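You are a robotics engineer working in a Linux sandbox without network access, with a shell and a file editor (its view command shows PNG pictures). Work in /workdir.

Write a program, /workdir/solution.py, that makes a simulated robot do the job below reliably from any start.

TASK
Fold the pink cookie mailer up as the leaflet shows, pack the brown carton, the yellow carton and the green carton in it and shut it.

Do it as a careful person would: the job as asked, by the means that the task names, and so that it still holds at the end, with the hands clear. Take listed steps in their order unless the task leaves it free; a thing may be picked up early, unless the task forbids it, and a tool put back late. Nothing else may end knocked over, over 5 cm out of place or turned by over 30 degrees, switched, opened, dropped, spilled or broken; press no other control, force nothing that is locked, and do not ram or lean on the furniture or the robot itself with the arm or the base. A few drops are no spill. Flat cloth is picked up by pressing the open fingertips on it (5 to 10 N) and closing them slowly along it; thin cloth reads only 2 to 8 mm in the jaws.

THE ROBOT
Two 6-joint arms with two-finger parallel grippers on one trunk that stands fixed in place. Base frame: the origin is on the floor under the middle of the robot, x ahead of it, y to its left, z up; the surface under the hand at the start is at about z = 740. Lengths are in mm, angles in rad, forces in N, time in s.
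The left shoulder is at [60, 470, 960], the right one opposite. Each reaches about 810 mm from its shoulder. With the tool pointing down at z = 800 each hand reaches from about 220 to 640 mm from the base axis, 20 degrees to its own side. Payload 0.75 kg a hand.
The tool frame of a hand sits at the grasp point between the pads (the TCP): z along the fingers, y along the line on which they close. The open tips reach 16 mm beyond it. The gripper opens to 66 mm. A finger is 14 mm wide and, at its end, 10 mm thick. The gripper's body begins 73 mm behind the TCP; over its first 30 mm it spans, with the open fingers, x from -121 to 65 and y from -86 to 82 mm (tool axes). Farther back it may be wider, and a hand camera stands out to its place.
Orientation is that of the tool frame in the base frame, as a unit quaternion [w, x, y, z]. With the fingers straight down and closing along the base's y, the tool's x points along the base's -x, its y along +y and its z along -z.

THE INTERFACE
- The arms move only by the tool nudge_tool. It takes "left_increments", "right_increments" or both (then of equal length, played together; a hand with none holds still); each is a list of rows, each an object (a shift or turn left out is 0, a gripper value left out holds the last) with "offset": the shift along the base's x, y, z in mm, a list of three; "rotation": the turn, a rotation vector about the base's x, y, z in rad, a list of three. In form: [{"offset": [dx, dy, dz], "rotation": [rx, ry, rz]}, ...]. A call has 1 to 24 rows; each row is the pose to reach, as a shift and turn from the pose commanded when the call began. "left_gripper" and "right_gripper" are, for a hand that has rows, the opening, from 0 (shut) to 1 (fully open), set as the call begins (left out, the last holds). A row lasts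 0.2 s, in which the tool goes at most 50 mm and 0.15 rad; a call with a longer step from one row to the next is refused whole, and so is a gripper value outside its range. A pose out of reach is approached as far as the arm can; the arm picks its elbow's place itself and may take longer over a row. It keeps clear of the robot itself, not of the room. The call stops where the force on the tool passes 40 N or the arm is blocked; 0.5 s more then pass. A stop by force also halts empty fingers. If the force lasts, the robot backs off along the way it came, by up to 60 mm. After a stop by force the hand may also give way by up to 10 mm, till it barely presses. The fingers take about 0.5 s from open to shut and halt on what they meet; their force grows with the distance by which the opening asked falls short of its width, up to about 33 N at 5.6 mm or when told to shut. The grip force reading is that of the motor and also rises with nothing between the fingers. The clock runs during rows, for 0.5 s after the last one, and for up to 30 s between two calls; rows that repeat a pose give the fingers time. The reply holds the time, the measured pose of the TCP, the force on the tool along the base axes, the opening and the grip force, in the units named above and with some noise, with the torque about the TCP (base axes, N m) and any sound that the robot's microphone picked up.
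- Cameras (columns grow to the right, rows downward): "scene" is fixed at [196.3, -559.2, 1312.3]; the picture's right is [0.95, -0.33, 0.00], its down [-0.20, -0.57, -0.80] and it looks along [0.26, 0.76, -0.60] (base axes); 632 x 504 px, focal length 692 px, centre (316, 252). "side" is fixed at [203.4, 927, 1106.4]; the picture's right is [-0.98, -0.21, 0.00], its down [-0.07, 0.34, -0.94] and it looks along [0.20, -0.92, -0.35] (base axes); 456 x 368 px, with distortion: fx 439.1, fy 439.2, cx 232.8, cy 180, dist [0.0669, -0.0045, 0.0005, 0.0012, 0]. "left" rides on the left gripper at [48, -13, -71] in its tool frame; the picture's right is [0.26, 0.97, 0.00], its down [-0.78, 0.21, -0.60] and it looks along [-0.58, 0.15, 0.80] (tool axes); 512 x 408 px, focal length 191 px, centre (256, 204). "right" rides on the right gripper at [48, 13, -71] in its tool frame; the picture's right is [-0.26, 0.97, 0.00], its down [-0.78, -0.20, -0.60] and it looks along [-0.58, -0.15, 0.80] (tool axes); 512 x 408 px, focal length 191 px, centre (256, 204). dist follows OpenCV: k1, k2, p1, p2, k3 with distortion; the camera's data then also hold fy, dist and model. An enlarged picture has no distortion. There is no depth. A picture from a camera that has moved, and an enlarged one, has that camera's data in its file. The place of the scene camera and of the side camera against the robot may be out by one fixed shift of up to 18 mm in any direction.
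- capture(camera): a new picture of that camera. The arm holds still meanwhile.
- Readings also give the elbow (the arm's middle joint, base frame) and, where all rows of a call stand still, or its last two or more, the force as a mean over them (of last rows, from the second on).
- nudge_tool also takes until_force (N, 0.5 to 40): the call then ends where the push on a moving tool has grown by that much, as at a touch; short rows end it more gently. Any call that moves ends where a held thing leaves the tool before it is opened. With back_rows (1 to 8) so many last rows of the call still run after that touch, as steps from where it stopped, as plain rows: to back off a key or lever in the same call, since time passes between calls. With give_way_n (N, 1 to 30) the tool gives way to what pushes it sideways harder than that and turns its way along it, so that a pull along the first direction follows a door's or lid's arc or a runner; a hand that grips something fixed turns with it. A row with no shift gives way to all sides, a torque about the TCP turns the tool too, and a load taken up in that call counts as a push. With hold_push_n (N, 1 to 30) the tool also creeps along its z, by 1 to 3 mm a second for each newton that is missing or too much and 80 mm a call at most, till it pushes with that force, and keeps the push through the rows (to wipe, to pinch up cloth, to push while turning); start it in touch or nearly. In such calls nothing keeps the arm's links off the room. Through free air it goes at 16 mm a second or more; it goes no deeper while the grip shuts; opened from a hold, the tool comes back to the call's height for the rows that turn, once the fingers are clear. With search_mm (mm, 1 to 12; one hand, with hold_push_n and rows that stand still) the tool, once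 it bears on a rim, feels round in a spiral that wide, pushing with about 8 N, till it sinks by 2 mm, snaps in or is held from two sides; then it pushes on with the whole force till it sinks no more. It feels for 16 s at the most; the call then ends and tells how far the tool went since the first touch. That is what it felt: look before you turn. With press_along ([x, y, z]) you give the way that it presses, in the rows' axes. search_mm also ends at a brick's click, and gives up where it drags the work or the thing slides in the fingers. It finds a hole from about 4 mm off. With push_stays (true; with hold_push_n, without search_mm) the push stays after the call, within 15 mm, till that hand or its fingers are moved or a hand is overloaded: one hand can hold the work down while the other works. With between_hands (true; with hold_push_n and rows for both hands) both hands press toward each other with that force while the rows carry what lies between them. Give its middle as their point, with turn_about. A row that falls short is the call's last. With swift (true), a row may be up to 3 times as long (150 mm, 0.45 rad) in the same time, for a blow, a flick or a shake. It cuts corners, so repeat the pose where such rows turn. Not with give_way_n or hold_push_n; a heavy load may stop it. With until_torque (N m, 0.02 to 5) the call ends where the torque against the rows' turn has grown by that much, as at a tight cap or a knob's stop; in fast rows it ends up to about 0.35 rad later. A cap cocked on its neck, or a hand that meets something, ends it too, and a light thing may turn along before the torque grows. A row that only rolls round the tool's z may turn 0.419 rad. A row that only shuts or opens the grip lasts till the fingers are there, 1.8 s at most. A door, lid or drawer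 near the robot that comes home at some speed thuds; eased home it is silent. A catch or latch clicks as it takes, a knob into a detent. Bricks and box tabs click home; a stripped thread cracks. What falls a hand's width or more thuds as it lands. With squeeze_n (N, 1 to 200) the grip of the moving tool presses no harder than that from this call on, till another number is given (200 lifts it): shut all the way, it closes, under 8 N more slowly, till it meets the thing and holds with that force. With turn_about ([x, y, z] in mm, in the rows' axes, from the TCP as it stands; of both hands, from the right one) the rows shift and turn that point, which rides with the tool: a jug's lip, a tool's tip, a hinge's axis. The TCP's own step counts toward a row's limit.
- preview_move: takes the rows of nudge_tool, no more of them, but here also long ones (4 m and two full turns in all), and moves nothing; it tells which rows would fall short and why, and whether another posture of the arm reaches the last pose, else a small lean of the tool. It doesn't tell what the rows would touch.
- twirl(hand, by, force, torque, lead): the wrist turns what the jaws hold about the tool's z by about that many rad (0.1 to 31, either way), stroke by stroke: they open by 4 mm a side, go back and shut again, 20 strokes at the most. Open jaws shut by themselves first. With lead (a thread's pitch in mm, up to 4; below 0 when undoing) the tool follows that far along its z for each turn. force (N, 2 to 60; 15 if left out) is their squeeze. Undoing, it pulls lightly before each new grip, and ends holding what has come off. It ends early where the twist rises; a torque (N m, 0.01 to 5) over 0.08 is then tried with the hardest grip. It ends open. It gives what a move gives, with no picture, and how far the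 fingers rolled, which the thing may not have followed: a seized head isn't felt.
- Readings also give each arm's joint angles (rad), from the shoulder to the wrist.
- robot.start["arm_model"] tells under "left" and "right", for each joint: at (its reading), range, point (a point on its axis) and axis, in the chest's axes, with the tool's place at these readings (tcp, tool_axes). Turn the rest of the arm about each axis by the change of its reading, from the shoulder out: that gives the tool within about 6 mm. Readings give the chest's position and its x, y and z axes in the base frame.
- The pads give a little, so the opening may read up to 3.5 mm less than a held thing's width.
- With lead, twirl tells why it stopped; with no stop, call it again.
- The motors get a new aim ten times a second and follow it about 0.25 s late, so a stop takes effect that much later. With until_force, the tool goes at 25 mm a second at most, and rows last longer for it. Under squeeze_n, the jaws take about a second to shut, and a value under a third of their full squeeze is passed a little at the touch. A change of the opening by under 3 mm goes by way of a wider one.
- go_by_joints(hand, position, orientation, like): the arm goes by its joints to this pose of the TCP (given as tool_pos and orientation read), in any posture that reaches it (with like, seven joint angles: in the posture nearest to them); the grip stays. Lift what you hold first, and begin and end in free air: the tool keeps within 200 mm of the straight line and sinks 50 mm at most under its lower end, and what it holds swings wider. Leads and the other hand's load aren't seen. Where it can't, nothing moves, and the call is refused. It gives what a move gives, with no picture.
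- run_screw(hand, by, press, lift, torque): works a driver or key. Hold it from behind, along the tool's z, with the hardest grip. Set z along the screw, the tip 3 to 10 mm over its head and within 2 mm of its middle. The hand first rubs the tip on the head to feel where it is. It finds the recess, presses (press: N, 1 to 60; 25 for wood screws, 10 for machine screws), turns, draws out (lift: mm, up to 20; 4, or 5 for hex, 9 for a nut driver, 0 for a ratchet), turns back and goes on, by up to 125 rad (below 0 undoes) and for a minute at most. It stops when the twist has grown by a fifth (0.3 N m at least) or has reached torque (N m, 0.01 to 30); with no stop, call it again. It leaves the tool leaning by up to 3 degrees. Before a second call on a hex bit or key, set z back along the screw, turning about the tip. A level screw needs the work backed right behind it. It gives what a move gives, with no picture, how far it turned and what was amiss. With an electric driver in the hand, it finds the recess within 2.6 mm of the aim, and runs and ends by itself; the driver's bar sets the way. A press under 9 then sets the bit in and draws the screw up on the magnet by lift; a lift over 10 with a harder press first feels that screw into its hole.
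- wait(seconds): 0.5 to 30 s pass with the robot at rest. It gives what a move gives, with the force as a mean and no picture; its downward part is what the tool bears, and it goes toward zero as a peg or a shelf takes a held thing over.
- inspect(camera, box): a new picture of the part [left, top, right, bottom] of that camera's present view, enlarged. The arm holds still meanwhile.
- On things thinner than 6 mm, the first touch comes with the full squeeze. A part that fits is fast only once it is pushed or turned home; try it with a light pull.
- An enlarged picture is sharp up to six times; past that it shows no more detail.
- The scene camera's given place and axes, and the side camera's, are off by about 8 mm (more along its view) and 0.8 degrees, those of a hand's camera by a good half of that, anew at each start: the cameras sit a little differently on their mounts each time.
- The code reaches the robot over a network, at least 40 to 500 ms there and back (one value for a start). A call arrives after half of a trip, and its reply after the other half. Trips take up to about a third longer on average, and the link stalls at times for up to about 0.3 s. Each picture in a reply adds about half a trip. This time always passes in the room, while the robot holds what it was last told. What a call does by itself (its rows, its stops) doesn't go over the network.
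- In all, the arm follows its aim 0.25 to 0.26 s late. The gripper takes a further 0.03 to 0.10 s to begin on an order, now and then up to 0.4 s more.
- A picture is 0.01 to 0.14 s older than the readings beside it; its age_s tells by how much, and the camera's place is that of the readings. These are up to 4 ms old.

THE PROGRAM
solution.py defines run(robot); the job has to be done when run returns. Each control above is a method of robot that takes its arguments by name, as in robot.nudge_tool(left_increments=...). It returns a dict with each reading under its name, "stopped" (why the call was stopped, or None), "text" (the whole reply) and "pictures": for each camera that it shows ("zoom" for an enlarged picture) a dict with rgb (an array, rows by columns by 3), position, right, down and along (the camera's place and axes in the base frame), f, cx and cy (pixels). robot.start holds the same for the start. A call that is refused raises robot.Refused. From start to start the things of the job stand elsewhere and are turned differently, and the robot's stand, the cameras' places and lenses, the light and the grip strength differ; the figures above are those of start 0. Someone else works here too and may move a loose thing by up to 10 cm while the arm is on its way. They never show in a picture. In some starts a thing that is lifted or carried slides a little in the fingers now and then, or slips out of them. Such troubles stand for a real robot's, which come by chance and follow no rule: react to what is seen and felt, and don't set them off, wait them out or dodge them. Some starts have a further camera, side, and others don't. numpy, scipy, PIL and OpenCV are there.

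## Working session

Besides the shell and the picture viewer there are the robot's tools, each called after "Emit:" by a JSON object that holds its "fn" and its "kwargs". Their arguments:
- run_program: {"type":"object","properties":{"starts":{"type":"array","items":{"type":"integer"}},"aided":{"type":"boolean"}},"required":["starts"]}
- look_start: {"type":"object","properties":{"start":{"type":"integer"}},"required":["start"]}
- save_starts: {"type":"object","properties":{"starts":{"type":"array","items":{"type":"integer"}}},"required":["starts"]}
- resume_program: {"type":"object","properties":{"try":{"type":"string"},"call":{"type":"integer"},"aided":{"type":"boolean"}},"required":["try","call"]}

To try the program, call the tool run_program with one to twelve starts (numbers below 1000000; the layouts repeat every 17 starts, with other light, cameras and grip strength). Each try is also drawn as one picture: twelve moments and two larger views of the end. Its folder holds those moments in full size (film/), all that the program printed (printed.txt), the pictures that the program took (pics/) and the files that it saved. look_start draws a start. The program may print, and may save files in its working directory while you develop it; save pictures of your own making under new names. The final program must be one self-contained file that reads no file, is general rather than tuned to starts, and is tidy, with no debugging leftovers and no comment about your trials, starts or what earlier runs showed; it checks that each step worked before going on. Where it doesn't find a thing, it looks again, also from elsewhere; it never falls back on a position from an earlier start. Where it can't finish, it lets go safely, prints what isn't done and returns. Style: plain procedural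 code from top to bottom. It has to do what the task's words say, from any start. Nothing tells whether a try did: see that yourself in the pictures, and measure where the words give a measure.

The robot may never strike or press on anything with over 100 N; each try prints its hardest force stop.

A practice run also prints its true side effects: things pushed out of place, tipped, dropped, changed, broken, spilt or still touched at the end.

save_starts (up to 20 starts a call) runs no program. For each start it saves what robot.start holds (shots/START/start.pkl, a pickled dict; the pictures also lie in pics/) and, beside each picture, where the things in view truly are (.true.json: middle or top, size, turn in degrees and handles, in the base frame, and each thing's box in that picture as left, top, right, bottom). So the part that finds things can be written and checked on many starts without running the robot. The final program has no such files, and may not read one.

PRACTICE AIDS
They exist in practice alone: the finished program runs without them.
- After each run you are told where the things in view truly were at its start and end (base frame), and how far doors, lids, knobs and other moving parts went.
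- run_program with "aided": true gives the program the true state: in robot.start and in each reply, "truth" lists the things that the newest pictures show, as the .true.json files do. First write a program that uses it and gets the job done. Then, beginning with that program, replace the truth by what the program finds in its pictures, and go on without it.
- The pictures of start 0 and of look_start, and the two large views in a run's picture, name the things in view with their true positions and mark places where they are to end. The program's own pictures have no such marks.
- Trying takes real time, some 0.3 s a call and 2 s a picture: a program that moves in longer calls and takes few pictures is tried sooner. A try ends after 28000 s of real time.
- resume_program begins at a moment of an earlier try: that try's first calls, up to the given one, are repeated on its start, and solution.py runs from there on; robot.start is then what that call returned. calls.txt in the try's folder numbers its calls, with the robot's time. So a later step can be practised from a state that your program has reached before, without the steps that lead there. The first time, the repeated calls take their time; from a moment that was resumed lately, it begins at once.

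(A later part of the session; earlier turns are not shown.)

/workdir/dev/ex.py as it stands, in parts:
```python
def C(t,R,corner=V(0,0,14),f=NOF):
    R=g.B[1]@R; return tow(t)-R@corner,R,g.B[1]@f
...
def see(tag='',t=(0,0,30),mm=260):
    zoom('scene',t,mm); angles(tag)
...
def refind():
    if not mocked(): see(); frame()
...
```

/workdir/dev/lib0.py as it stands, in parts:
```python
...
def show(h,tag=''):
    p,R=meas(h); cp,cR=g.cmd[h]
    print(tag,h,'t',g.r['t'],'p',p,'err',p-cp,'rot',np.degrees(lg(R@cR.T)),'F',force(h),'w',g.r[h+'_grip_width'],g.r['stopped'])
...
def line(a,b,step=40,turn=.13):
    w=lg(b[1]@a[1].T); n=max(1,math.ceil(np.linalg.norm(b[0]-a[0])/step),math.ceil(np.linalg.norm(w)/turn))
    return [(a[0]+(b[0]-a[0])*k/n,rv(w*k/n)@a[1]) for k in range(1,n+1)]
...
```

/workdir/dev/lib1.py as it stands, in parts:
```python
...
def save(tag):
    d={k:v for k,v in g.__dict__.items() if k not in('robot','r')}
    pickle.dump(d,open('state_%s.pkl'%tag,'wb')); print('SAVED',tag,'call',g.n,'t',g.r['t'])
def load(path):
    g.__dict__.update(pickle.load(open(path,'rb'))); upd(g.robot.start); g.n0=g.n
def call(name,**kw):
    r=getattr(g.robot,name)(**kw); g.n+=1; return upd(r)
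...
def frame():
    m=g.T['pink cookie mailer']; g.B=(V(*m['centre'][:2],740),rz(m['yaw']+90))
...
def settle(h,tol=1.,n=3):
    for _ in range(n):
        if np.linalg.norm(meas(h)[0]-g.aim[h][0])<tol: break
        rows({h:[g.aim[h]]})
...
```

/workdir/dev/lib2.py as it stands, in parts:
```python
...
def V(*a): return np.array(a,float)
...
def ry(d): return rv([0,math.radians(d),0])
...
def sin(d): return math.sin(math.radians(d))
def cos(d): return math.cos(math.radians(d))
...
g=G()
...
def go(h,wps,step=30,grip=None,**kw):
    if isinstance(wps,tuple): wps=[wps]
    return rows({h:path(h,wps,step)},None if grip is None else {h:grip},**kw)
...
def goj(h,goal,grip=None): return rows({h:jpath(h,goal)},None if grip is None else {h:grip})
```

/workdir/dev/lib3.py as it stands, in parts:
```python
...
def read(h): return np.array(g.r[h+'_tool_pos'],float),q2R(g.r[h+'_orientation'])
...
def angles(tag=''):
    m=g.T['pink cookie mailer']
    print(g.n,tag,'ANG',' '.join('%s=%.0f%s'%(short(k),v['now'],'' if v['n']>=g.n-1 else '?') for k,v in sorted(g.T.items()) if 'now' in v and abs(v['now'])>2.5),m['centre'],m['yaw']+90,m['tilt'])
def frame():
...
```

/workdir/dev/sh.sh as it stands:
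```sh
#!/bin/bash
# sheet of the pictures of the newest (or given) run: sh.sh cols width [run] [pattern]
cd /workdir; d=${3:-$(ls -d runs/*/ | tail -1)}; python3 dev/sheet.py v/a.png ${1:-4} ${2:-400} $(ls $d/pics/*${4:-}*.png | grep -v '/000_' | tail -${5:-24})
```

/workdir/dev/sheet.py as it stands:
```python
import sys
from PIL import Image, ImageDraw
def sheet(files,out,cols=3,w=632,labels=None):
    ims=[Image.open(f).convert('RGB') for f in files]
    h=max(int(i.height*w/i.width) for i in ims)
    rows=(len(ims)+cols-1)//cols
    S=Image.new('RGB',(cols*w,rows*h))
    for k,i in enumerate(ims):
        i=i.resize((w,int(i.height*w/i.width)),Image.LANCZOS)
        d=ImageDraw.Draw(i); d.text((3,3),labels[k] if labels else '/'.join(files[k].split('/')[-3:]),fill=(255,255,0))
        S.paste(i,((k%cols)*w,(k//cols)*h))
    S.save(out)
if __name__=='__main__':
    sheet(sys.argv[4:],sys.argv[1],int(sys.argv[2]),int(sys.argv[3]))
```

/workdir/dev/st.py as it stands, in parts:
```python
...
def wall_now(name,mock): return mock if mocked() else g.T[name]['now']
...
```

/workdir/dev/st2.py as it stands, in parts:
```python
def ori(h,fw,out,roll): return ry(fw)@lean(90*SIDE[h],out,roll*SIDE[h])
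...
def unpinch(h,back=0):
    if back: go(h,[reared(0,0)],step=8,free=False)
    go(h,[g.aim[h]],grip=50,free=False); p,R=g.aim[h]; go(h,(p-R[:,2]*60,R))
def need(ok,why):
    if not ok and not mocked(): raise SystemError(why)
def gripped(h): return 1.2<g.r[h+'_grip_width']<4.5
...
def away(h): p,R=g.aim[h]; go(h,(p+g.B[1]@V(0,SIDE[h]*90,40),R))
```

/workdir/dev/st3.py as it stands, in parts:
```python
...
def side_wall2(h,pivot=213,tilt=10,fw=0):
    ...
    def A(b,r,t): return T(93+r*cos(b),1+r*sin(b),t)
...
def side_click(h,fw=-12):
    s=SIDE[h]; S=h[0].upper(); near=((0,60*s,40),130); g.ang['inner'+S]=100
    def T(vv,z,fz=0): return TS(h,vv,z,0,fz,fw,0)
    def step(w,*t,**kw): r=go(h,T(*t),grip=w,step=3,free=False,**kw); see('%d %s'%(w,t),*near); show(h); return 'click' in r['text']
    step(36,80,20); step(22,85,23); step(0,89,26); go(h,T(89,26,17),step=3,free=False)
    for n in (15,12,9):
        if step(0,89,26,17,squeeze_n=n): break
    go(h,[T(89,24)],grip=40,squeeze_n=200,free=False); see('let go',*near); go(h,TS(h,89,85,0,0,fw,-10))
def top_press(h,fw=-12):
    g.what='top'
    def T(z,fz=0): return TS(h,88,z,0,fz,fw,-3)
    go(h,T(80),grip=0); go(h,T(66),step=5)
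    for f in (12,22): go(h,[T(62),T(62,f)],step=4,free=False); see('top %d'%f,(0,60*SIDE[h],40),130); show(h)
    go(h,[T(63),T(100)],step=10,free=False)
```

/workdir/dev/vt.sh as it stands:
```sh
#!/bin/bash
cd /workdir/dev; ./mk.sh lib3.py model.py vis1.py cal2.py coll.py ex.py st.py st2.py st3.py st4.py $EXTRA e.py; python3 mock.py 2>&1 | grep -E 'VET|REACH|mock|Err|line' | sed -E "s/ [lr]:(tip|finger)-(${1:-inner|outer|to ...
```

View /workdir/runs/087_start12/film.png

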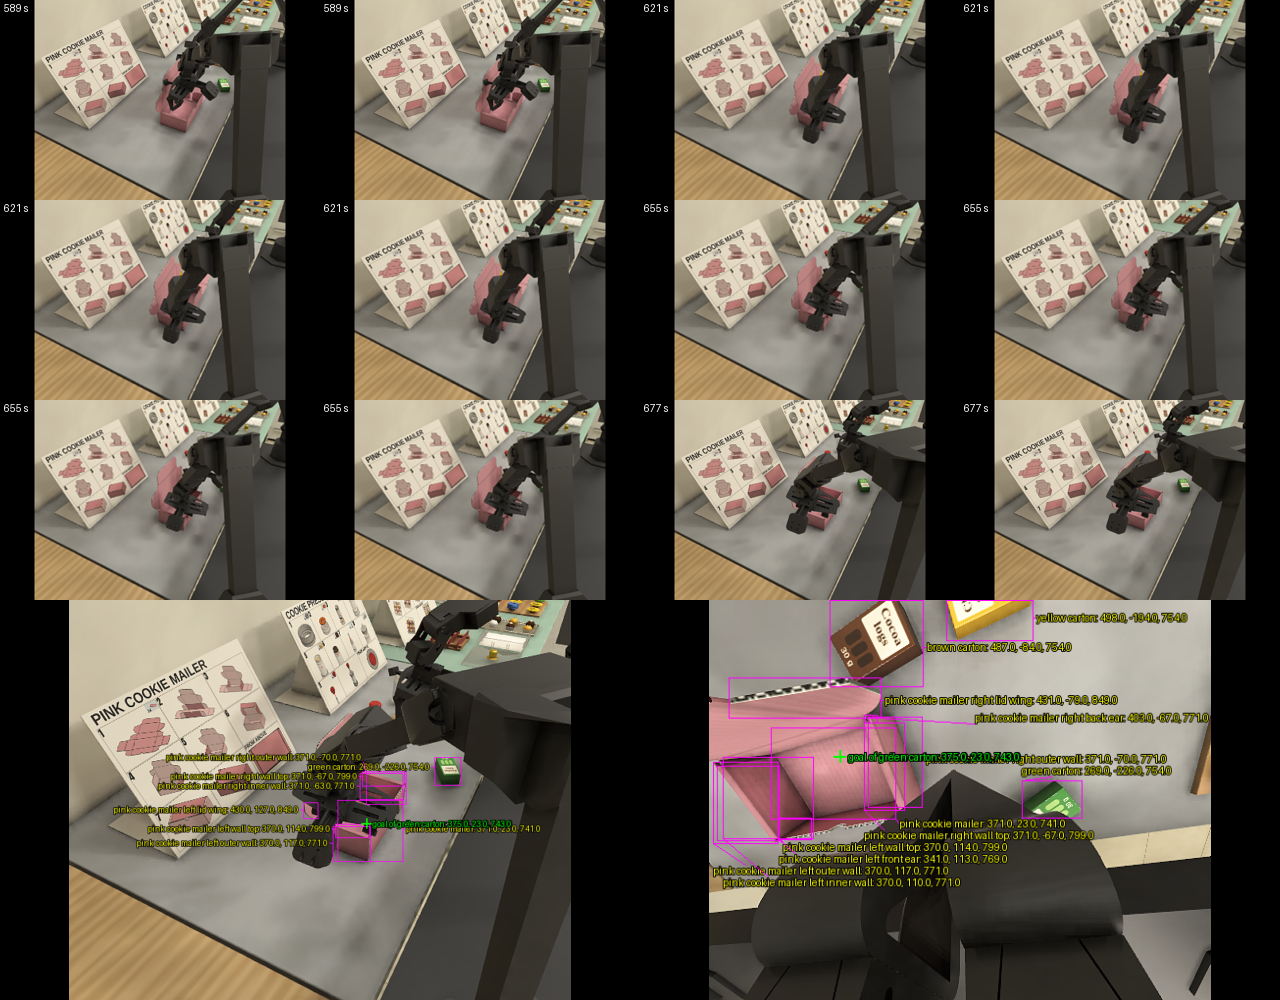

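View /workdir/start0/pics/000_scene.png

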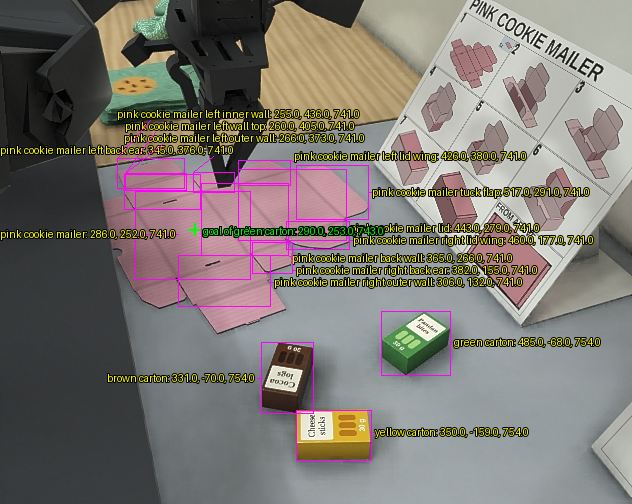

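```bash
cd /workdir/dev; cat > st4.py <<'E'
def side_grip(h,out=0,fz=0):
    R=ori(h,-8,0,-180); return C(V(-24,SIDE[h]*89.7,38)-R[:,2]*out,R,f=-Z*fz)
def hold_side(h):
    g.what='hold'; goj(h,side_grip(h,70),grip=36); go(h,side_grip(h,30),step=15); settle(h); go(h,side_grip(h),step=8); go(h,[side_grip(h,0,8)],grip=0,free=False); show(h,'held')
def free_side(h):
    go(h,[side_grip(h)],grip=34,free=False); go(h,side_grip(h,80),step=15)
def lid_frame(w,l):
    """origin on the lid crease; x points to the lid's outer side, z along the lid"""
    return V(51.4+58*cos(w),0,1.35+58*sin(w)),ry(90-w-l)
def lid_now(): return wall_now('back wall',86),wall_now('lid',0)
def tuck(h,top=120,wait=5):
    s=SIDE[h]; g.what='tuck'; w,l=lid_now()
    def T(a,out=0):
        H,Q=lid_frame(w-a/25,l-a/12); A=Q@ry(-a); return C(H+Q@V(0,0,99.4)+A@V(0,s*(56+out),31),A@ori(h,0,80,90))
    p,R,_=T(0,70); goj(h,(p,R),grip=50); go(h,T(0),step=12); settle(h); go(h,[T(0)],grip=0,free=False); show(h,'pinched'); need(gripped(h),'tuck pinch')
    a0=0
    for a in (60,100,top):
        g.ang_path=lambda k:{'tuck':a0+(a-a0)*k,'lid':-(a0+(a-a0)*k)/12,'back':w-a/25}; go(h,[T(b) for b in np.linspace(a0,a,5)[1:]],step=10,free=False); see('tuck %d'%a,(30,0,110),170); show(h); a0=a
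    call('wait',seconds=wait); g.ang.update(tuck=70,lid=0,back=w)
    go(h,[T(b) for b in np.linspace(top,top*.58,5)[1:]],step=12,free=False); go(h,[T(top*.58)],grip=30,free=False); go(h,T(top*.58,70),step=14); see('tuck free',(30,0,110),170)
def pincer(h,n,v,z,w,lean_=62):
    """the front finger's pad at n ahead of the lid"""
    H,Q=g.lid; R=Q@ori(h,0,lean_,90); return C(H+Q@V(-n,SIDE[h]*v,z),R,V(0,-np.sign(R[0,1])*w/2,14))
def tuck2(h,width=6,wait=10):
    g.what='tuck2'; g.lid=lid_frame(*lid_now()); near=((30,0,110),170); T=lambda n,v,z,w=40:pincer(h,n,v,z,w,72)
    goj(h,T(30,125,135),grip=40); go(h,T(30,48,130),step=15)
    for b,w in ((90,(30,48,106)),(120,(29,48,85)),(145,(22,48,68))):
        g.ang['tuck']=b; go(h,T(*w),step=7,free=False); see(str(w),*near)
    g.ang['tuck']=175; go(h,line(T(22,48,68),T(width-1.5,48,66,width),n=3),grip=width,step=50,free=False); see('squeezed',*near); show(h); call('wait',seconds=wait)
    go(h,line(T(width-1.5,48,66,width),T(52,48,66,66),n=4),grip=66,step=50,free=False); g.ang['tuck']=108
    go(h,[T(54,160,70,66)],step=14,free=False); see('tuck free',*near)
def wing(h,width=14,wait=5):
    s=SIDE[h]; g.what='wing'; g.lid=lid_frame(*lid_now()); name='wing'+h[0].upper(); near=((30,40*s,100),150); T=lambda n,v,w=66:pincer(h,n,v,42,w)
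    goj(h,T(-24,165),grip=66); go(h,T(-22,114),step=15); see('behind',*near)
    for b,w in ((25,(10,112)),(50,(25,103)),(75,(33,90)),(105,(32,74)),(130,(23,56))):
        g.ang[name]=b; go(h,T(*w),step=7,free=False); see(str(w),*near)
    g.ang[name]=150
    go(h,line(T(23,56),T(width,54,width+1.5),n=3),grip=width+1.5,step=50,free=False); see('squeezed',*near); show(h); call('wait',seconds=wait)
    go(h,line(T(width,54,width+1.5),T(33,60),n=3),grip=66,step=50,free=False); g.ang[name]=88
    go(h,[T(33,90),T(30,170)],step=12,free=False); see('wing free',*near)
E
cat > e.py <<'E'
def main(robot):
    load(robot,'/workdir/runs/087_start12/state_sideR.pkl'); g.leaf=600; see('start'); frame(); need(g.T['right wall top']['now']>75,'replay'); g.ang.update(back=86,fearL=90,fearR=90,bearL=90,bearR=90,topL=90,topR=90,innerL=90,innerR=90)
    hold_side('right'); refind(); save('held'); tuck('left'); refind(); save('tuck'); tuck2('left'); refind(); save('tuck2'); wing('left'); save('wingL')
E
./vt.sh 'inner|outer|top|tuck|wing'
```

```text
   VET 301 hold r:tip-fearR -2@0/1 r:finger-fearR -2@0/1
   VET 312 tuck l:tip-lid -6@0/8 l:finger-lid -6@0/8
   VET 324 tuck2 l:tip-lid -0@0/3 l:finger-lid -0@0/3
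   VET 343 wing l:tip-lid 0@2/3 l:finger-lid 0@2/3
mock time 67 s, calls 349
```

Emit:
{"fn": "resume_program", "kwargs": {"try": "087_start12", "call": 297, "aided": true}}

```text
start 12: the program ran to its end; ended at 678 s after 2 calls; force stops 0; side effects: none; picture: runs/088_start12/film.png
truly, at the start (base frame, mm): pink cookie mailer middle [359.0, 110.0, 741.0], turned -81.0 degrees; brown carton middle [499.0, -126.0, 754.0], turned -180.0 degrees; pink cookie mailer inside top [363.0, 111.0, 743.0], turned -81.0 degrees; yellow carton middle [381.0, -163.0, 754.0], turned 39.0 degrees; green carton middle [273.0, -218.0, 754.0], turned 24.0 degrees; orange star disc middle [368.0, -436.0, 760.0], turned -90.0 degrees; blue clover disc middle [448.0, -436.0, 760.0], turned -90.0 degrees; pink cookie mailer right inner wall middle [386.0, -74.0, 741.0], turned to -0.0 degrees (shut 90.0, open 0.0); wooden disc rest middle [368.0, -436.0, 749.0], turned -90.0 degrees; yellow flower disc middle [288.0, -436.0, 760.0], turned -90.0 degrees; pink cookie mailer right wall top middle [382.0, -43.0, 741.0], turned to -0.0 degrees (shut 90.0, open 0.0); pink cookie mailer front wall middle [279.0, 99.0, 741.0], turned to 0.0 degrees (shut 90.0, open 0.0); red press knob middle [543.0, -436.0, 754.0], turned -90.0 degrees; pink cookie mailer left front ear middle [264.0, 210.0, 741.0], turned to -0.0 degrees (shut 90.0, open 0.0); pink cookie mailer right outer wall middle [377.0, -11.0, 741.0], turned to -0.0 degrees (shut 90.0, open 0.0); pink cookie mailer right front ear middle [297.0, -12.0, 741.0], turned to -0.0 degrees (shut 90.0, open 0.0)
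truly, at the end (base frame, mm): pink cookie mailer middle [371.0, 42.0, 741.0], turned -103.0 degrees; brown carton middle [487.0, -84.0, 754.0], turned -170.0 degrees; pink cookie mailer inside top [375.0, 41.0, 743.0], turned -103.0 degrees; yellow carton middle [498.0, -194.0, 754.0], turned 6.0 degrees; green carton middle [269.0, -226.0, 754.0], turned 31.0 degrees; pink cookie mailer left wall top middle [391.0, 130.0, 799.0], turned to 94.0 degrees (shut 90.0, open 0.0); pink cookie mailer left outer wall middle [392.0, 133.0, 771.0], turned to 89.5 degrees (shut 90.0, open 0.0); pink cookie mailer left inner wall middle [390.0, 126.0, 771.0], turned to 85.3 degrees (shut 90.0, open 0.0); pink cookie mailer right lid wing middle [407.0, -72.0, 849.0], turned to 0.8 degrees (shut 90.0, open 0.0); pink cookie mailer right inner wall middle [339.0, -101.0, 805.0], turned to 26.7 degrees (shut 90.0, open 0.0); pink cookie mailer front wall middle [322.0, 53.0, 770.0], turned to 91.2 degrees (shut 90.0, open 0.0); pink cookie mailer right wall top middle [340.0, -99.0, 774.0], turned to 33.7 degrees (shut 90.0, open 0.0); pink cookie mailer left lid wing middle [452.0, 130.0, 849.0], turned to 0.5 degrees (shut 90.0, open 0.0); pink cookie mailer right back ear middle [382.0, -55.0, 771.0], turned to 84.6 degrees (shut 90.0, open 0.0); pink cookie mailer right outer wall middle [346.0, -74.0, 756.0], turned to 30.1 degrees (shut 90.0, open 0.0); pink cookie mailer right front ear middle [324.0, -41.0, 769.0], turned to 85.5 degrees (shut 90.0, open 0.0)
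truly, parts that move: pink cookie mailer right inner wall turns from 90 (shut) to 0 (open) degrees: -0 at the start, -0 to 70.2 on the way, 26.7 at the end; pink cookie mailer right wall top turns from 90 (shut) to 0 (open) degrees: -0 at the start, -0 to 98.1 on the way, 33.7 at the end; pink cookie mailer front wall turns from 90 (shut) to 0 (open) degrees: 0 at the start, 0 to 91.3 on the way, 91.2 at the end; pink cookie mailer left front ear turns from 90 (shut) to 0 (open) degrees: -0 at the start, -0 to 89.5 on the way, 89.5 at the end; pink cookie mailer right outer wall turns from 90 (shut) to 0 (open) degrees: -0 at the start, -0 to 90.5 on the way, 30.1 at the end; pink cookie mailer right front ear turns from 90 (shut) to 0 (open) degrees: -0 at the start, -0 to 90.1 on the way, 85.5 at the end; pink cookie mailer right lid wing turns from 90 (shut) to 0 (open) degrees: 0.9 at the start, 0.8 to 0.9 on the way, 0.8 at the end; pink cookie mailer left inner wall turns from 90 (shut) to 0 (open) degrees: 84.4 at the start, 84.4 to 85.3 on the way, 85.3 at the end
298 start ANG bw=86? fw=91 lbe=89? lfe=90 liw=85 low=90 lwt=94 rbe=85 rfe=89 riw=27 row=30 rwt=34 [371.0, 42.0, 741.0] -13.0 0
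ABORT replay
298  l tip [-80.5  91.7  71.3] err [  7.3 -31.  -55.1] F [ 0.7 -1.8 -3.5] w 50.3 0.1 
298  r tip [  41.1 -190.3  134.9] err [-0.6 -0.  -5.1] F [-0.2 -1.  -0.2] w 0.0 25.0 
299 abort ANG bw=86? fw=91 lbe=89? lfe=90 liw=85 low=90 lwt=94 rbe=85 rfe=89? riw=27 row=30 rwt=34 [371.0, 42.0, 741.0] -13.0 0
```

```bash
cd /workdir; tail -8 runs/087_start12/solution.py; sed -n '250,300p' runs/087_start12/calls.txt | cut -c1-150; sed -n '250,300p' runs/088_start12/calls.txt | cut -c1-150 | head -20
```

```text
    g.what='top'
    def T(z,fz=0): return TS(h,88,z,0,fz,fw,-3)
    go(h,T(80),grip=0); go(h,T(66),step=5)
    for f in (12,22): go(h,[T(62),T(62,f)],step=4,free=False); see('top %d'%f,(0,60*SIDE[h],40),130); show(h)
    go(h,[T(63),T(100)],step=10,free=False)
def main(robot):
    load(robot,'/workdir/runs/086_start12/state_carried.pkl'); g.leaf=600
    side_wall2('right',93,15,-12); side_click('right'); need(g.T['right wall top']['now']>75,'latch'); top_press('right'); away('right'); unpinch('left'); away('left'); refind(); save('sideR')
250 614.4 s nudge_tool
251 615.4 s nudge_tool
252 617.1 s nudge_tool
253 617.4 s inspect
254 619.5 s nudge_tool
255 621.2 s nudge_tool
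256 621.6 s inspect
257 624.5 s nudge_tool
258 627.0 s nudge_tool
259 627.4 s inspect
260 633.3 s nudge_tool
261 634.3 s nudge_tool
262 634.6 s inspect
263 636.2 s nudge_tool
264 636.5 s inspect
265 639.4 s nudge_tool
266 639.6 s inspect
267 641.9 s nudge_tool
268 642.2 s inspect
269 644.3 s nudge_tool
270 644.6 s inspect
271 646.4 s nudge_tool
272 647.7 s nudge_tool
273 648.0 s inspect
274 649.9 s nudge_tool
275 650.2 s inspect
276 652.0 s nudge_tool
277 653.6 s nudge_tool
278 653.9 s inspect
279 655.1 s nudge_tool
280 655.5 s inspect
281 656.7 s nudge_tool
282 657.1 s inspect
283 658.5 s nudge_tool
284 658.8 s inspect
285 660.4 s nudge_tool
286 662.0 s nudge_tool
287 663.4 s nudge_tool
288 665.1 s nudge_tool
289 665.5 s inspect
290 667.9 s nudge_tool
291 668.2 s inspect
292 670.5 s nudge_tool
293 672.2 s nudge_tool
294 673.5 s nudge_tool
295 674.7 s nudge_tool
296 676.3 s nudge_tool
297 676.6 s inspect
250 614.4 s nudge_tool
251 615.4 s nudge_tool
252 617.1 s nudge_tool
253 617.4 s inspect
254 619.5 s nudge_tool
255 621.2 s nudge_tool
256 621.3 s inspect
257 624.2 s nudge_tool
258 626.8 s nudge_tool
259 627.1 s inspect
260 633.1 s nudge_tool
261 634.1 s nudge_tool
262 634.4 s inspect
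263 636.0 s nudge_tool
264 636.3 s inspect
265 639.1 s nudge_tool
266 639.4 s inspect
267 641.6 s nudge_tool
268 642.0 s inspect
269 644.1 s nudge_tool
```

```bash
cd /workdir/dev; cat > e.py <<'E'
def main(robot):
    load(robot,'/workdir/runs/086_start12/state_carried.pkl'); g.leaf=600; A=globals()['angles']; S=globals()['show']; globals()['angles']=globals()['show']=lambda *a,**k:None
    side_wall2('right',93,15,-12); side_click('right'); need(g.T['right wall top']['now']>73,'latch'); top_press('right'); away('right'); unpinch('left'); away('left'); globals().update(angles=A,show=S); refind(); save('sideR')
    need(g.T['right wall top']['now']>75,'replay'); g.ang.update(back=86,fearL=90,fearR=90,bearL=90,bearR=90,topL=90,topR=90,innerL=90,innerR=90)
    hold_side('right'); refind(); save('held'); tuck('left'); refind(); save('tuck'); tuck2('left'); refind(); save('tuck2'); wing('left'); save('wingL')
E
python3 - <<'E'
import re
s=open('lib3.py').read()
s=s.replace("""if 'now' in v and abs(v['now'])>2.5)""","""if 'now' in v and abs(v['now'])>2.5 and (not hasattr(g,'only') or any(w in k for w in g.only)))""")
open('lib3.py','w').write(s)
s=open('e.py').read()
s=s.replace("hold_side('right');","g.only=('lid','tuck','back wall'); hold_side('right');")
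open('e.py','w').write(s)
E
./vt.sh 'inner|outer|top|tuck|wing|fear|bear|front'
```

```text
   VET 266 side l:cam-r:rail 11@3/6 l:cam-r:plate 11@4/6
   VET 309 tuck l:tip-lid -6@0/8 l:finger-lid -6@0/8
   VET 321 tuck2 l:tip-lid -0@0/3 l:finger-lid -0@0/3
   VET 340 wing l:tip-lid 0@2/3 l:finger-lid 0@2/3
mock time 121 s, calls 346
```

Emit:
{"fn": "resume_program", "kwargs": {"try": "086_start12", "call": 253, "aided": true}}

```text
start 12: the program ran to its end; ended at 776 s after 103 calls; force stops 0; side effects: order box right side is still touched; order box right inner is still touched; picture: runs/089_start12/film.png
truly, at the start (base frame, mm): pink cookie mailer middle [359.0, 110.0, 741.0], turned -81.0 degrees; brown carton middle [499.0, -126.0, 754.0], turned -180.0 degrees; pink cookie mailer inside top [363.0, 111.0, 743.0], turned -81.0 degrees; yellow carton middle [381.0, -163.0, 754.0], turned 39.0 degrees; green carton middle [273.0, -218.0, 754.0], turned 24.0 degrees; orange star disc middle [368.0, -436.0, 760.0], turned -90.0 degrees; blue clover disc middle [448.0, -436.0, 760.0], turned -90.0 degrees; pink cookie mailer right inner wall middle [386.0, -74.0, 741.0], turned to -0.0 degrees (shut 90.0, open 0.0); wooden disc rest middle [368.0, -436.0, 749.0], turned -90.0 degrees; yellow flower disc middle [288.0, -436.0, 760.0], turned -90.0 degrees; pink cookie mailer right wall top middle [382.0, -43.0, 741.0], turned to -0.0 degrees (shut 90.0, open 0.0); pink cookie mailer front wall middle [279.0, 99.0, 741.0], turned to 0.0 degrees (shut 90.0, open 0.0); red press knob middle [543.0, -436.0, 754.0], turned -90.0 degrees; pink cookie mailer left front ear middle [264.0, 210.0, 741.0], turned to -0.0 degrees (shut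 90.0, open 0.0); pink cookie mailer right outer wall middle [377.0, -11.0, 741.0], turned to -0.0 degrees (shut 90.0, open 0.0); pink cookie mailer right front ear middle [297.0, -12.0, 741.0], turned to -0.0 degrees (shut 90.0, open 0.0)
truly, at the end (base frame, mm): pink cookie mailer middle [376.0, 21.0, 742.0], turned -91.0 degrees; brown carton middle [487.0, -84.0, 754.0], turned -170.0 degrees; pink cookie mailer inside top [380.0, 21.0, 743.0], turned -91.0 degrees; yellow carton middle [498.0, -194.0, 754.0], turned 6.0 degrees; green carton middle [269.0, -226.0, 754.0], turned 31.0 degrees; pink cookie mailer right front ear middle [346.0, -69.0, 769.0], turned to 89.4 degrees (shut 90.0, open 0.0); pink cookie mailer right wall top middle [375.0, -69.0, 799.0], turned to 92.2 degrees (shut 90.0, open 0.0); pink cookie mailer right inner wall middle [375.0, -66.0, 771.0], turned to 88.2 degrees (shut 90.0, open 0.0); pink cookie mailer right outer wall middle [375.0, -73.0, 771.0], turned to 89.6 degrees (shut 90.0, open 0.0); pink cookie mailer right back ear middle [407.0, -70.0, 771.0], turned to 89.4 degrees (shut 90.0, open 0.0); pink cookie mailer front wall middle [324.0, 21.0, 770.0], turned to 89.7 degrees (shut 90.0, open 0.0); pink cookie mailer left lid wing middle [420.0, 102.0, 852.0], turned to 89.8 degrees (shut 90.0, open 0.0); pink cookie mailer right lid wing middle [438.0, -83.0, 849.0], turned to 0.8 degrees (shut 90.0, open 0.0); pink cookie mailer back wall middle [430.0, 20.0, 771.0], turned to 84.1 degrees (shut 90.0, open 0.0); pink cookie mailer left wall top middle [377.0, 111.0, 800.0], turned to 91.5 degrees (shut 90.0, open 0.0); pink cookie mailer left back ear middle [409.0, 111.0, 772.0], turned to 89.4 degrees (shut 90.0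, open 0.0)
truly, parts that move: pink cookie mailer right inner wall turns from 90 (shut) to 0 (open) degrees: -0 at the start, -0 to 111.3 on the way, 88.2 at the end; pink cookie mailer right wall top turns from 90 (shut) to 0 (open) degrees: -0 at the start, -0 to 96.7 on the way, 92.2 at the end; pink cookie mailer front wall turns from 90 (shut) to 0 (open) degrees: 0 at the start, 0 to 90.2 on the way, 89.7 at the end; pink cookie mailer left front ear turns from 90 (shut) to 0 (open) degrees: -0 at the start, -0 to 89.4 on the way, 89.4 at the end; pink cookie mailer right outer wall turns from 90 (shut) to 0 (open) degrees: -0 at the start, -0 to 90.5 on the way, 89.6 at the end; pink cookie mailer right front ear turns from 90 (shut) to 0 (open) degrees: -0 at the start, -0 to 90.1 on the way, 89.4 at the end; pink cookie mailer right lid wing turns from 90 (shut) to 0 (open) degrees: 0.9 at the start, 0.8 to 0.9 on the way, 0.8 at the end; pink cookie mailer left inner wall turns from 90 (shut) to 0 (open) degrees: 84.4 at the start, 84.4 to 87.8 on the way, 87.8 at the end
SAVED rolledR call 268 t 641.8
   > stopped in row 2 (right hand): the held thing left the tool; the commanded pose is now the measured one
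   > heard: click
297  ANG bw=86? fw=90? lbe=89? lfe=89 liw=85 low=90 lwt=95 rbe=89 rfe=89 riw=88 row=90 rwt=92 [371.0, 23.0, 741.0] 0.0 0
SAVED sideR call 297 t 678.1
304 held r tip [-26.  -91.1  35.6] err [-2.1 -1.6 -2.4] F [-4.1 -4.3  6.4] w 8.6 33.3 
305  ANG bw=86 [371.0, 22.0, 742.0] 1.0 0
SAVED held call 305 t 688.2
310 pinched l tip [ 65.3  56.2 189.5] err [-0.3  0.2  0.1] F [-0.9  1.2  2.2] w 1.9 32.9 
312 tuck 60 ANG bw=84 lid=-5 tf=58 [373.0, 22.0, 742.0] 0.0 0
312  l tip [ 52.8  54.5 177.5] err [-2.2 -1.4  0.3] F [-1.2  1.2  3.3] w 2.2 32.3 
314 tuck 100 ANG bw=84? lid=-10 tf=99 [374.0, 21.0, 742.0] 0.0 0
314  l tip [ 54.2  53.9 157.6] err [-2.9 -2.  -0.2] F [-6.2  5.2  3.7] w 2.2 33.2 
316 tuck 120 ANG bw=84? lid=-12 tf=119 [374.0, 21.0, 741.0] 0.0 0
316  l tip [ 58.9  53.6 145.9] err [-3.3 -2.3 -0.9] F [-6.2  4.   4.1] w 2.2 33.2 
321 tuck free ANG bw=84 tf=69? [375.0, 21.0, 742.0] 0.0 0
322  ANG bw=84 tf=69? [375.0, 21.0, 742.0] 0.0 0
SAVED tuck call 322 t 717.5
326 (30, 48, 106) ANG bw=84 lid=3 tf=82 [375.0, 21.0, 741.0] 0.0 0
328 (29, 48, 85) ANG bw=84? lid=5 tf=120 [375.0, 21.0, 741.0] 0.0 0
330 (22, 48, 68) ANG bw=84? tf=148 [375.0, 21.0, 741.0] 0.0 0
332 squeezed ANG bw=84? tf=172 [375.0, 21.0, 741.0] 0.0 0
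332  l tip [ 62.6  46.2 132.6] err [-0.9 -1.7  7.4] F [-7.7  5.1  9.8] w 6.7 21.8 
336 tuck free ANG bw=84 tf=106? [375.0, 21.0, 742.0] 0.0 0
337  ANG bw=84 tf=106? [375.0, 21.0, 742.0] 0.0 0
SAVED tuck2 call 337 t 747.8
340 behind ANG bw=84 tf=104? [375.0, 21.0, 742.0] 0.0 0
342 (10, 112) ANG bw=87 llw=8 tf=104? [374.0, 22.0, 743.0] 1.0 1
344 (25, 103) ANG bw=87? llw=25 tf=104? [373.0, 22.0, 743.0] 1.0 1
346 (33, 90) ANG bw=87? llw=70 tf=104? [374.0, 21.0, 743.0] 0.0 1
348 (32, 74) ANG bw=87? llw=115 lid=3 tf=104? [375.0, 21.0, 743.0] 0.0 1
350 (23, 56) ANG bw=87? llw=140 lid=-3 tf=104 [376.0, 21.0, 743.0] -1.0 1
352 squeezed ANG bw=87? llw=158 tf=104 [376.0, 21.0, 742.0] -1.0 0
352  l tip [56.5 55.  99.2] err [ 0.9  1.1 -2.4] F [ 5.3 -1.3 -3.9] w 15.9 0.8 
356 wing free ANG bw=84 llw=90 tf=104? [376.0, 21.0, 742.0] -1.0 0
SAVED wingL call 356 t 775.0
```

```bash
cd /workdir/dev; cat >> st4.py <<'E'
def backstop(h,out=0): return C(V(-53-10.5-out,SIDE[h]*45,38),ori(h,0,55,90))
def shut(h):
    o=OTHER[h]; s=SIDE[h]; g.what='shut'; w,l=lid_now(); near=((10,0,70),170); H=V(51.4+58*cos(w),0,1.35+58*sin(w))
    goj(o,backstop(o,25),grip=0); go(o,backstop(o),step=8)
    def T(e,r,off=0,fz=0):
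        R=ori(h,np.interp(e,[30,80],[8,14]),20,90); d=V(-cos(e),0,sin(e)); n=V(sin(e),0,cos(e))
        return C(H+d*r+n*(1.5+off+9.7*sin(e))+V(0,s*15,0),R,f=-Z*fz)
    p,R,_=T(100,85); goj(h,(p+Z*70,R),grip=0); go(h,T(100,85),step=15); e0=100
    for e in (70,55,40,30,20,10,0):
        g.ang_path=lambda k:{'lid':w-min(w,180-w)*0+0 if 0 else max(0,180-w-(e0+(e-e0)*k))}
        go(h,[T(b,np.interp(b,[0,40,100],[78,68,85])) for b in np.linspace(e0,e,4)[1:]],step=7,free=False); e0=e; see('e %d'%e,*near); show(h)
    for f in (6,12,20): go(h,T(0,78,0,f),step=3,free=False); see('press %d'%f,*near); show(h)
    call('wait',seconds=30); save('pressed')
    go(h,[T(0,78),T(0,78,8)],step=3,free=False); see('up 8',*near); go(h,T(0,78,30),step=6,free=False); see('up 30',*near); go(h,T(0,78,90),step=12,free=False); see('up',*near); away(o); see('end',*near)
E
cat > e.py <<'E'
def main(robot):
    load(robot,'/workdir/runs/089_start12/state_wingL.pkl'); g.leaf=600; see('start'); need(g.T['left lid wing']['now']>80,'replay'); g.ang.update(tuck=104,wingL=90,lid=0,back=84)
    free_side('right'); away('right'); refind(); hold_side('left'); refind(); wing('right'); free_side('left'); away('left'); refind(); save('wingR'); shut('right')
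E
./vt.sh 'inner|outer|top|tuck|wing|fear|bear|front'
```

```text
   VET 381 wing r:tip-lid -3@2/3 r:finger-lid -4@2/3
   VET 390 shut l:d405-table -1@22/23
   VET 392 shut l:d405-table -1@0/4
  File "/workdir/dev/mock.py", line 21, in <module>
    ns['main'](r); print('mock time %.0f s, calls %d'%(r.t,g.n))
  File "solution.py", line 786, in main
  File "solution.py", line 777, in shut
  File "solution.py", line 190, in goj
  File "solution.py", line 187, in jpath
    if q is None: raise SystemError('out of reach %s %s'%(h,goal[0]))
SystemError: out of reach right [466.2  -5.9 965.5]
```

```bash
cd /workdir/dev; sed -i 's/ori(h,0,55,90))$/ori(h,0,42,90))/; s/R=ori(h,np.interp(e,\[30,80\],\[8,14\]),20,90)/R=ori(h,np.interp(e,[30,80],[8,8]),28,90)/; s/V(0,s\*15,0),R,f=-Z\*fz)/V(0,s*25,0),R,f=-Z*fz)/; s/goj(h,(p+Z\*70,R),grip=0); go(h,T(100,85),step=15)/goj(h,(p+g.B[1]@V(0,s*90,45),R),grip=0); go(h,[(p+Z*25,R),T(100,85)],step=15)/' st4.py; ./vt.sh 'inner|outer|top|tuck|wing|fear|bear|front'
```

```text
   VET 381 wing r:tip-lid -3@2/3 r:finger-lid -4@2/3
   VET 395 shut r:tip-lid 2@7/9 r:finger-lid -0@8/9
   VET 396 shut r:tip-lid -5@1/9 r:finger-lid -7@1/9
   VET 398 shut r:tip-lid -4@0/3 r:finger-lid -2@0/3
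   VET 400 shut r:tip-lid -3@2/3 r:finger-lid -0@0/3
   VET 402 shut r:tip-lid -3@0/3 r:finger-lid 1@1/3
   VET 404 shut r:tip-lid -3@1/3 r:finger-lid 2@0/3
   VET 406 shut r:tip-lid -3@2/3
   VET 408 shut r:tip-lid -4@2/3 r:finger-lid 2@2/3
   VET 410 shut r:tip-lid -4@0/2 r:finger-lid 2@1/2
   VET 412 shut r:tip-lid -4@1/2 r:finger-lid 2@0/2
   VET 414 shut r:tip-lid -4@0/2 r:finger-lid 2@0/2
   VET 417 shut r:tip-lid -4@0/8 r:finger-lid 2@1/8
mock time 111 s, calls 425
```

Emit:
{"fn": "resume_program", "kwargs": {"try": "089_start12", "call": 356, "aided": true}}

```text
start 12: the program ran to its end; ended at 890 s after 66 calls; force stops 1, the hardest at 46 N; side effects: order box lid is still touched; picture: runs/090_start12/film.png
truly, at the start (base frame, mm): pink cookie mailer middle [359.0, 110.0, 741.0], turned -81.0 degrees; brown carton middle [499.0, -126.0, 754.0], turned -180.0 degrees; pink cookie mailer inside top [363.0, 111.0, 743.0], turned -81.0 degrees; yellow carton middle [381.0, -163.0, 754.0], turned 39.0 degrees; green carton middle [273.0, -218.0, 754.0], turned 24.0 degrees; orange star disc middle [368.0, -436.0, 760.0], turned -90.0 degrees; blue clover disc middle [448.0, -436.0, 760.0], turned -90.0 degrees; pink cookie mailer right inner wall middle [386.0, -74.0, 741.0], turned to -0.0 degrees (shut 90.0, open 0.0); wooden disc rest middle [368.0, -436.0, 749.0], turned -90.0 degrees; yellow flower disc middle [288.0, -436.0, 760.0], turned -90.0 degrees; pink cookie mailer right wall top middle [382.0, -43.0, 741.0], turned to -0.0 degrees (shut 90.0, open 0.0); pink cookie mailer front wall middle [279.0, 99.0, 741.0], turned to 0.0 degrees (shut 90.0, open 0.0); red press knob middle [543.0, -436.0, 754.0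], turned -90.0 degrees; pink cookie mailer left front ear middle [264.0, 210.0, 741.0], turned to -0.0 degrees (shut 90.0, open 0.0); pink cookie mailer right outer wall middle [377.0, -11.0, 741.0], turned to -0.0 degrees (shut 90.0, open 0.0); pink cookie mailer right front ear middle [297.0, -12.0, 741.0], turned to -0.0 degrees (shut 90.0, open 0.0)
truly, at the end (base frame, mm): pink cookie mailer middle [402.0, 26.0, 741.0], turned -95.0 degrees; brown carton middle [487.0, -84.0, 754.0], turned -170.0 degrees; pink cookie mailer inside top [406.0, 26.0, 743.0], turned -95.0 degrees; yellow carton middle [498.0, -194.0, 754.0], turned 6.0 degrees; green carton middle [269.0, -226.0, 754.0], turned 31.0 degrees; pink cookie mailer tuck flap middle [358.0, 30.0, 821.0], turned to 81.8 degrees (shut 90.0, open 0.0); pink cookie mailer lid middle [417.0, 25.0, 821.0], turned to 72.7 degrees (shut 90.0, open 0.0); pink cookie mailer front wall middle [347.0, 31.0, 770.0], turned to 81.3 degrees (shut 90.0, open 0.0); pink cookie mailer right lid wing middle [401.0, -56.0, 802.0], turned to 89.2 degrees (shut 90.0, open 0.0); pink cookie mailer right wall top middle [395.0, -64.0, 800.0], turned to 78.4 degrees (shut 90.0, open 0.0); pink cookie mailer left inner wall middle [409.0, 113.0, 773.0], turned to 100.8 degrees (shut 90.0, open 0.0); pink cookie mailer left wall top middle [410.0, 116.0, 800.0], turned to 78.4 degrees (shut 90.0, open 0.0); pink cookie mailer left lid wing middle [414.0, 108.0, 802.0], turned to 88.9 degrees (shut 90.0, open 0.0); pink cookie mailer left outer wall middle [410.0, 120.0, 771.0], turned to 89.6 degrees (shut 90.0, open 0.0); pink cookie mailer right inner wall middle [396.0, -60.0, 773.0], turned to 100.8 degrees (shut 90.0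, open 0.0); pink cookie mailer right front ear middle [362.0, -61.0, 772.0], turned to 89.8 degrees (shut 90.0, open 0.0)
truly, parts that move: pink cookie mailer right inner wall turns from 90 (shut) to 0 (open) degrees: -0 at the start, -0 to 111.3 on the way, 100.8 at the end; pink cookie mailer right wall top turns from 90 (shut) to 0 (open) degrees: -0 at the start, -0 to 96.7 on the way, 78.4 at the end; pink cookie mailer front wall turns from 90 (shut) to 0 (open) degrees: 0 at the start, 0 to 90.2 on the way, 81.3 at the end; pink cookie mailer left front ear turns from 90 (shut) to 0 (open) degrees: -0 at the start, -0 to 90 on the way, 89.8 at the end; pink cookie mailer right outer wall turns from 90 (shut) to 0 (open) degrees: -0 at the start, -0 to 90.5 on the way, 89.5 at the end; pink cookie mailer right front ear turns from 90 (shut) to 0 (open) degrees: -0 at the start, -0 to 90.1 on the way, 89.8 at the end; pink cookie mailer right lid wing turns from 90 (shut) to 0 (open) degrees: 0.9 at the start, -10 to 158.4 on the way, 89.2 at the end; pink cookie mailer left inner wall turns from 90 (shut) to 0 (open) degrees: 84.4 at the start, 84.4 to 100.8 on the way, 100.8 at the end
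-1.0 0
388 squeezed ANG bw=85? llw=89 lid=-4 rlw=157 tf=104 [374.0, 23.0, 742.0] -1.0 0
388  r tip [ 56.4 -53.2 100.3] err [-0.1  0.7 -1.3] F [ 4.1  1.6 -2.5] w 16.0 0.3 
392 wing free ANG bw=84 llw=89 rlw=89 tf=104? [374.0, 23.0, 741.0] -1.0 0
396  ANG bw=84? llw=89 rlw=89 tf=104? [374.0, 23.0, 741.0] -1.0 0
SAVED wingR call 396 t 848.2
404 e 70 ANG bw=90 llw=90 lid=11 rlw=89 tf=104 [383.0, 28.0, 743.0] -6.0 1
404  r tip [ 47.3 -20.4 159.7] err [ 5.8  4.  24.8] F [5.5 2.7 9.5] w 0.0 25.4 
406 e 55 ANG bw=91 llw=92 lid=19 rlw=89 tf=104 [384.0, 29.0, 741.0] -6.0 0
406  r tip [ 27.3 -17.3 154.2] err [ 3.4  7.  30.2] F [ 1.9  0.4 13.2] w 0.0 25.8 
408 e 40 ANG bw=91? llw=89 lid=41 rlw=89 tf=104 [400.0, 27.0, 741.0] -5.0 0
408  r tip [ 11. -16. 136.] err [ 0.6  8.3 27. ] F [1.  1.8 5.7] w 0.0 26.1 
410 e 30 ANG bw=91? llw=89 lid=54 rlw=89 tf=104 [404.0, 25.0, 741.0] -4.0 0
410  r tip [  1.6 -18.7 119.4] err [ 1.9  5.8 19.4] F [2.8 3.2 3.2] w 0.0 26.1 
412 e 20 ANG bw=91? llw=89 lid=60 rlw=89 tf=96 [405.0, 23.0, 741.0] -4.0 0
412  r tip [ -4.4 -19.4 109.5] err [ 5.   5.  20.7] F [ 1.1 -3.4 14.3] w 0.0 26.3 
414 e 10 ANG bw=91? llw=89 lid=68 rlw=89 tf=87 [404.0, 24.0, 742.0] -4.0 1
414  r tip [  0.2 -19.5 106.1] err [16.1  4.7 30.4] F [ 6.5 -3.  23.7] w 0.0 25.7 
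416 e 0 ANG bw=91? llw=89 lid=71 rlw=89 tf=84 [404.0, 26.0, 741.0] -4.0 0
416  r tip [  1.7 -16.6 104.9] err [21.6  7.3 43.8] F [ 6.1 -8.2 36.6] w 0.0 25.9 
418 press 6 ANG bw=91? llw=89 lid=72 rlw=89 tf=82 [404.0, 26.0, 741.0] -4.0 0
418  r tip [  2.3 -16.6 104.2] err [22.2  7.3 43.1] F [ 7.9 -2.2 36.3] w 0.0 26.1 
420 press 12 ANG bw=91? llw=89 lid=73 rlw=89 tf=81 [403.0, 26.0, 742.0] -4.0 0
420  r tip [  2.6 -16.5 103.8] err [22.4  7.3 42.7] F [10.7  2.  38.3] w 0.0 25.9 
   > stopped in row 2 (right hand): the force on the tool passed its limit at 46 N (the readings are from after the stop); the commanded pose is now the measured one
ABORT stopped in row 2 (right hand): the force on the tool passed its limit at 46 N (the readings are from after the stop); the commanded pose is now the measured one
421  l tip [-62.8  45.4  38.3] err [0. 0. 0.] F [-0.5  0.8 -1.1] w 0.0 25.2 stopped in row 2 (right hand): the force on the tool passed its limit at 46 N (the reading
421  r tip [  1.7 -16.2 105.1] err [0. 0. 0.] F [-1.   0.2  2.6] w 0.0 0.1 stopped in row 2 (right hand): the force on the tool passed its limit at 46 N (the reading
422 abort ANG bw=91? llw=89 lid=73 rlw=89 tf=82 [402.0, 26.0, 741.0] -5.0 0
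```

```bash
cd /workdir; dev/sh.sh 4 400 runs/090_start12 zoom 12; head -22 runs/090_start12/printed.txt
```

```text
357 start ANG bw=84 llw=89 tf=104? [375.0, 21.0, 742.0] -1.0 0
361  ANG bw=84? llw=89 tf=104? [375.0, 21.0, 741.0] -1.0 0
370 held l tip [-22.   88.6  40.4] err [ 1.6 -1.2  2.3] F [ 2.8 -3.6 12.6] w 8.4 32.6 
371  ANG bw=84 llw=89 tf=104 [375.0, 21.0, 742.0] -1.0 0
376 behind ANG bw=84 llw=89 rlw=-10 tf=104? [374.0, 22.0, 741.0] -1.0 0
378 (10, 112) ANG bw=85 llw=89 rlw=12 tf=104? [373.0, 22.0, 742.0] -2.0 1
380 (25, 103) ANG bw=85? llw=89 rlw=40 tf=104? [373.0, 22.0, 743.0] -2.0 1
382 (33, 90) ANG bw=85? llw=89 rlw=75 tf=104? [373.0, 22.0, 743.0] -2.0 1
384 (32, 74) ANG bw=85? llw=89 rlw=113 tf=104? [373.0, 22.0, 743.0] -2.0 1
386 (23, 56) ANG bw=85? llw=89 lid=-3 rlw=146 tf=104 [374.0, 23.0, 742.0] -1.0 0
388 squeezed ANG bw=85? llw=89 lid=-4 rlw=157 tf=104 [374.0, 23.0, 742.0] -1.0 0
388  r tip [ 56.4 -53.2 100.3] err [-0.1  0.7 -1.3] F [ 4.1  1.6 -2.5] w 16.0 0.3 
392 wing free ANG bw=84 llw=89 rlw=89 tf=104? [374.0, 23.0, 741.0] -1.0 0
396  ANG bw=84? llw=89 rlw=89 tf=104? [374.0, 23.0, 741.0] -1.0 0
SAVED wingR call 396 t 848.2
404 e 70 ANG bw=90 llw=90 lid=11 rlw=89 tf=104 [383.0, 28.0, 743.0] -6.0 1
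404  r tip [ 47.3 -20.4 159.7] err [ 5.8  4.  24.8] F [5.5 2.7 9.5] w 0.0 25.4 
406 e 55 ANG bw=91 llw=92 lid=19 rlw=89 tf=104 [384.0, 29.0, 741.0] -6.0 0
406  r tip [ 27.3 -17.3 154.2] err [ 3.4  7.  30.2] F [ 1.9  0.4 13.2] w 0.0 25.8 
408 e 40 ANG bw=91? llw=89 lid=41 rlw=89 tf=104 [400.0, 27.0, 741.0] -5.0 0
408  r tip [ 11. -16. 136.] err [ 0.6  8.3 27. ] F [1.  1.8 5.7] w 0.0 26.1 
410 e 30 ANG bw=91? llw=89 lid=54 rlw=89 tf=104 [404.0, 25.0, 741.0] -4.0 0
```

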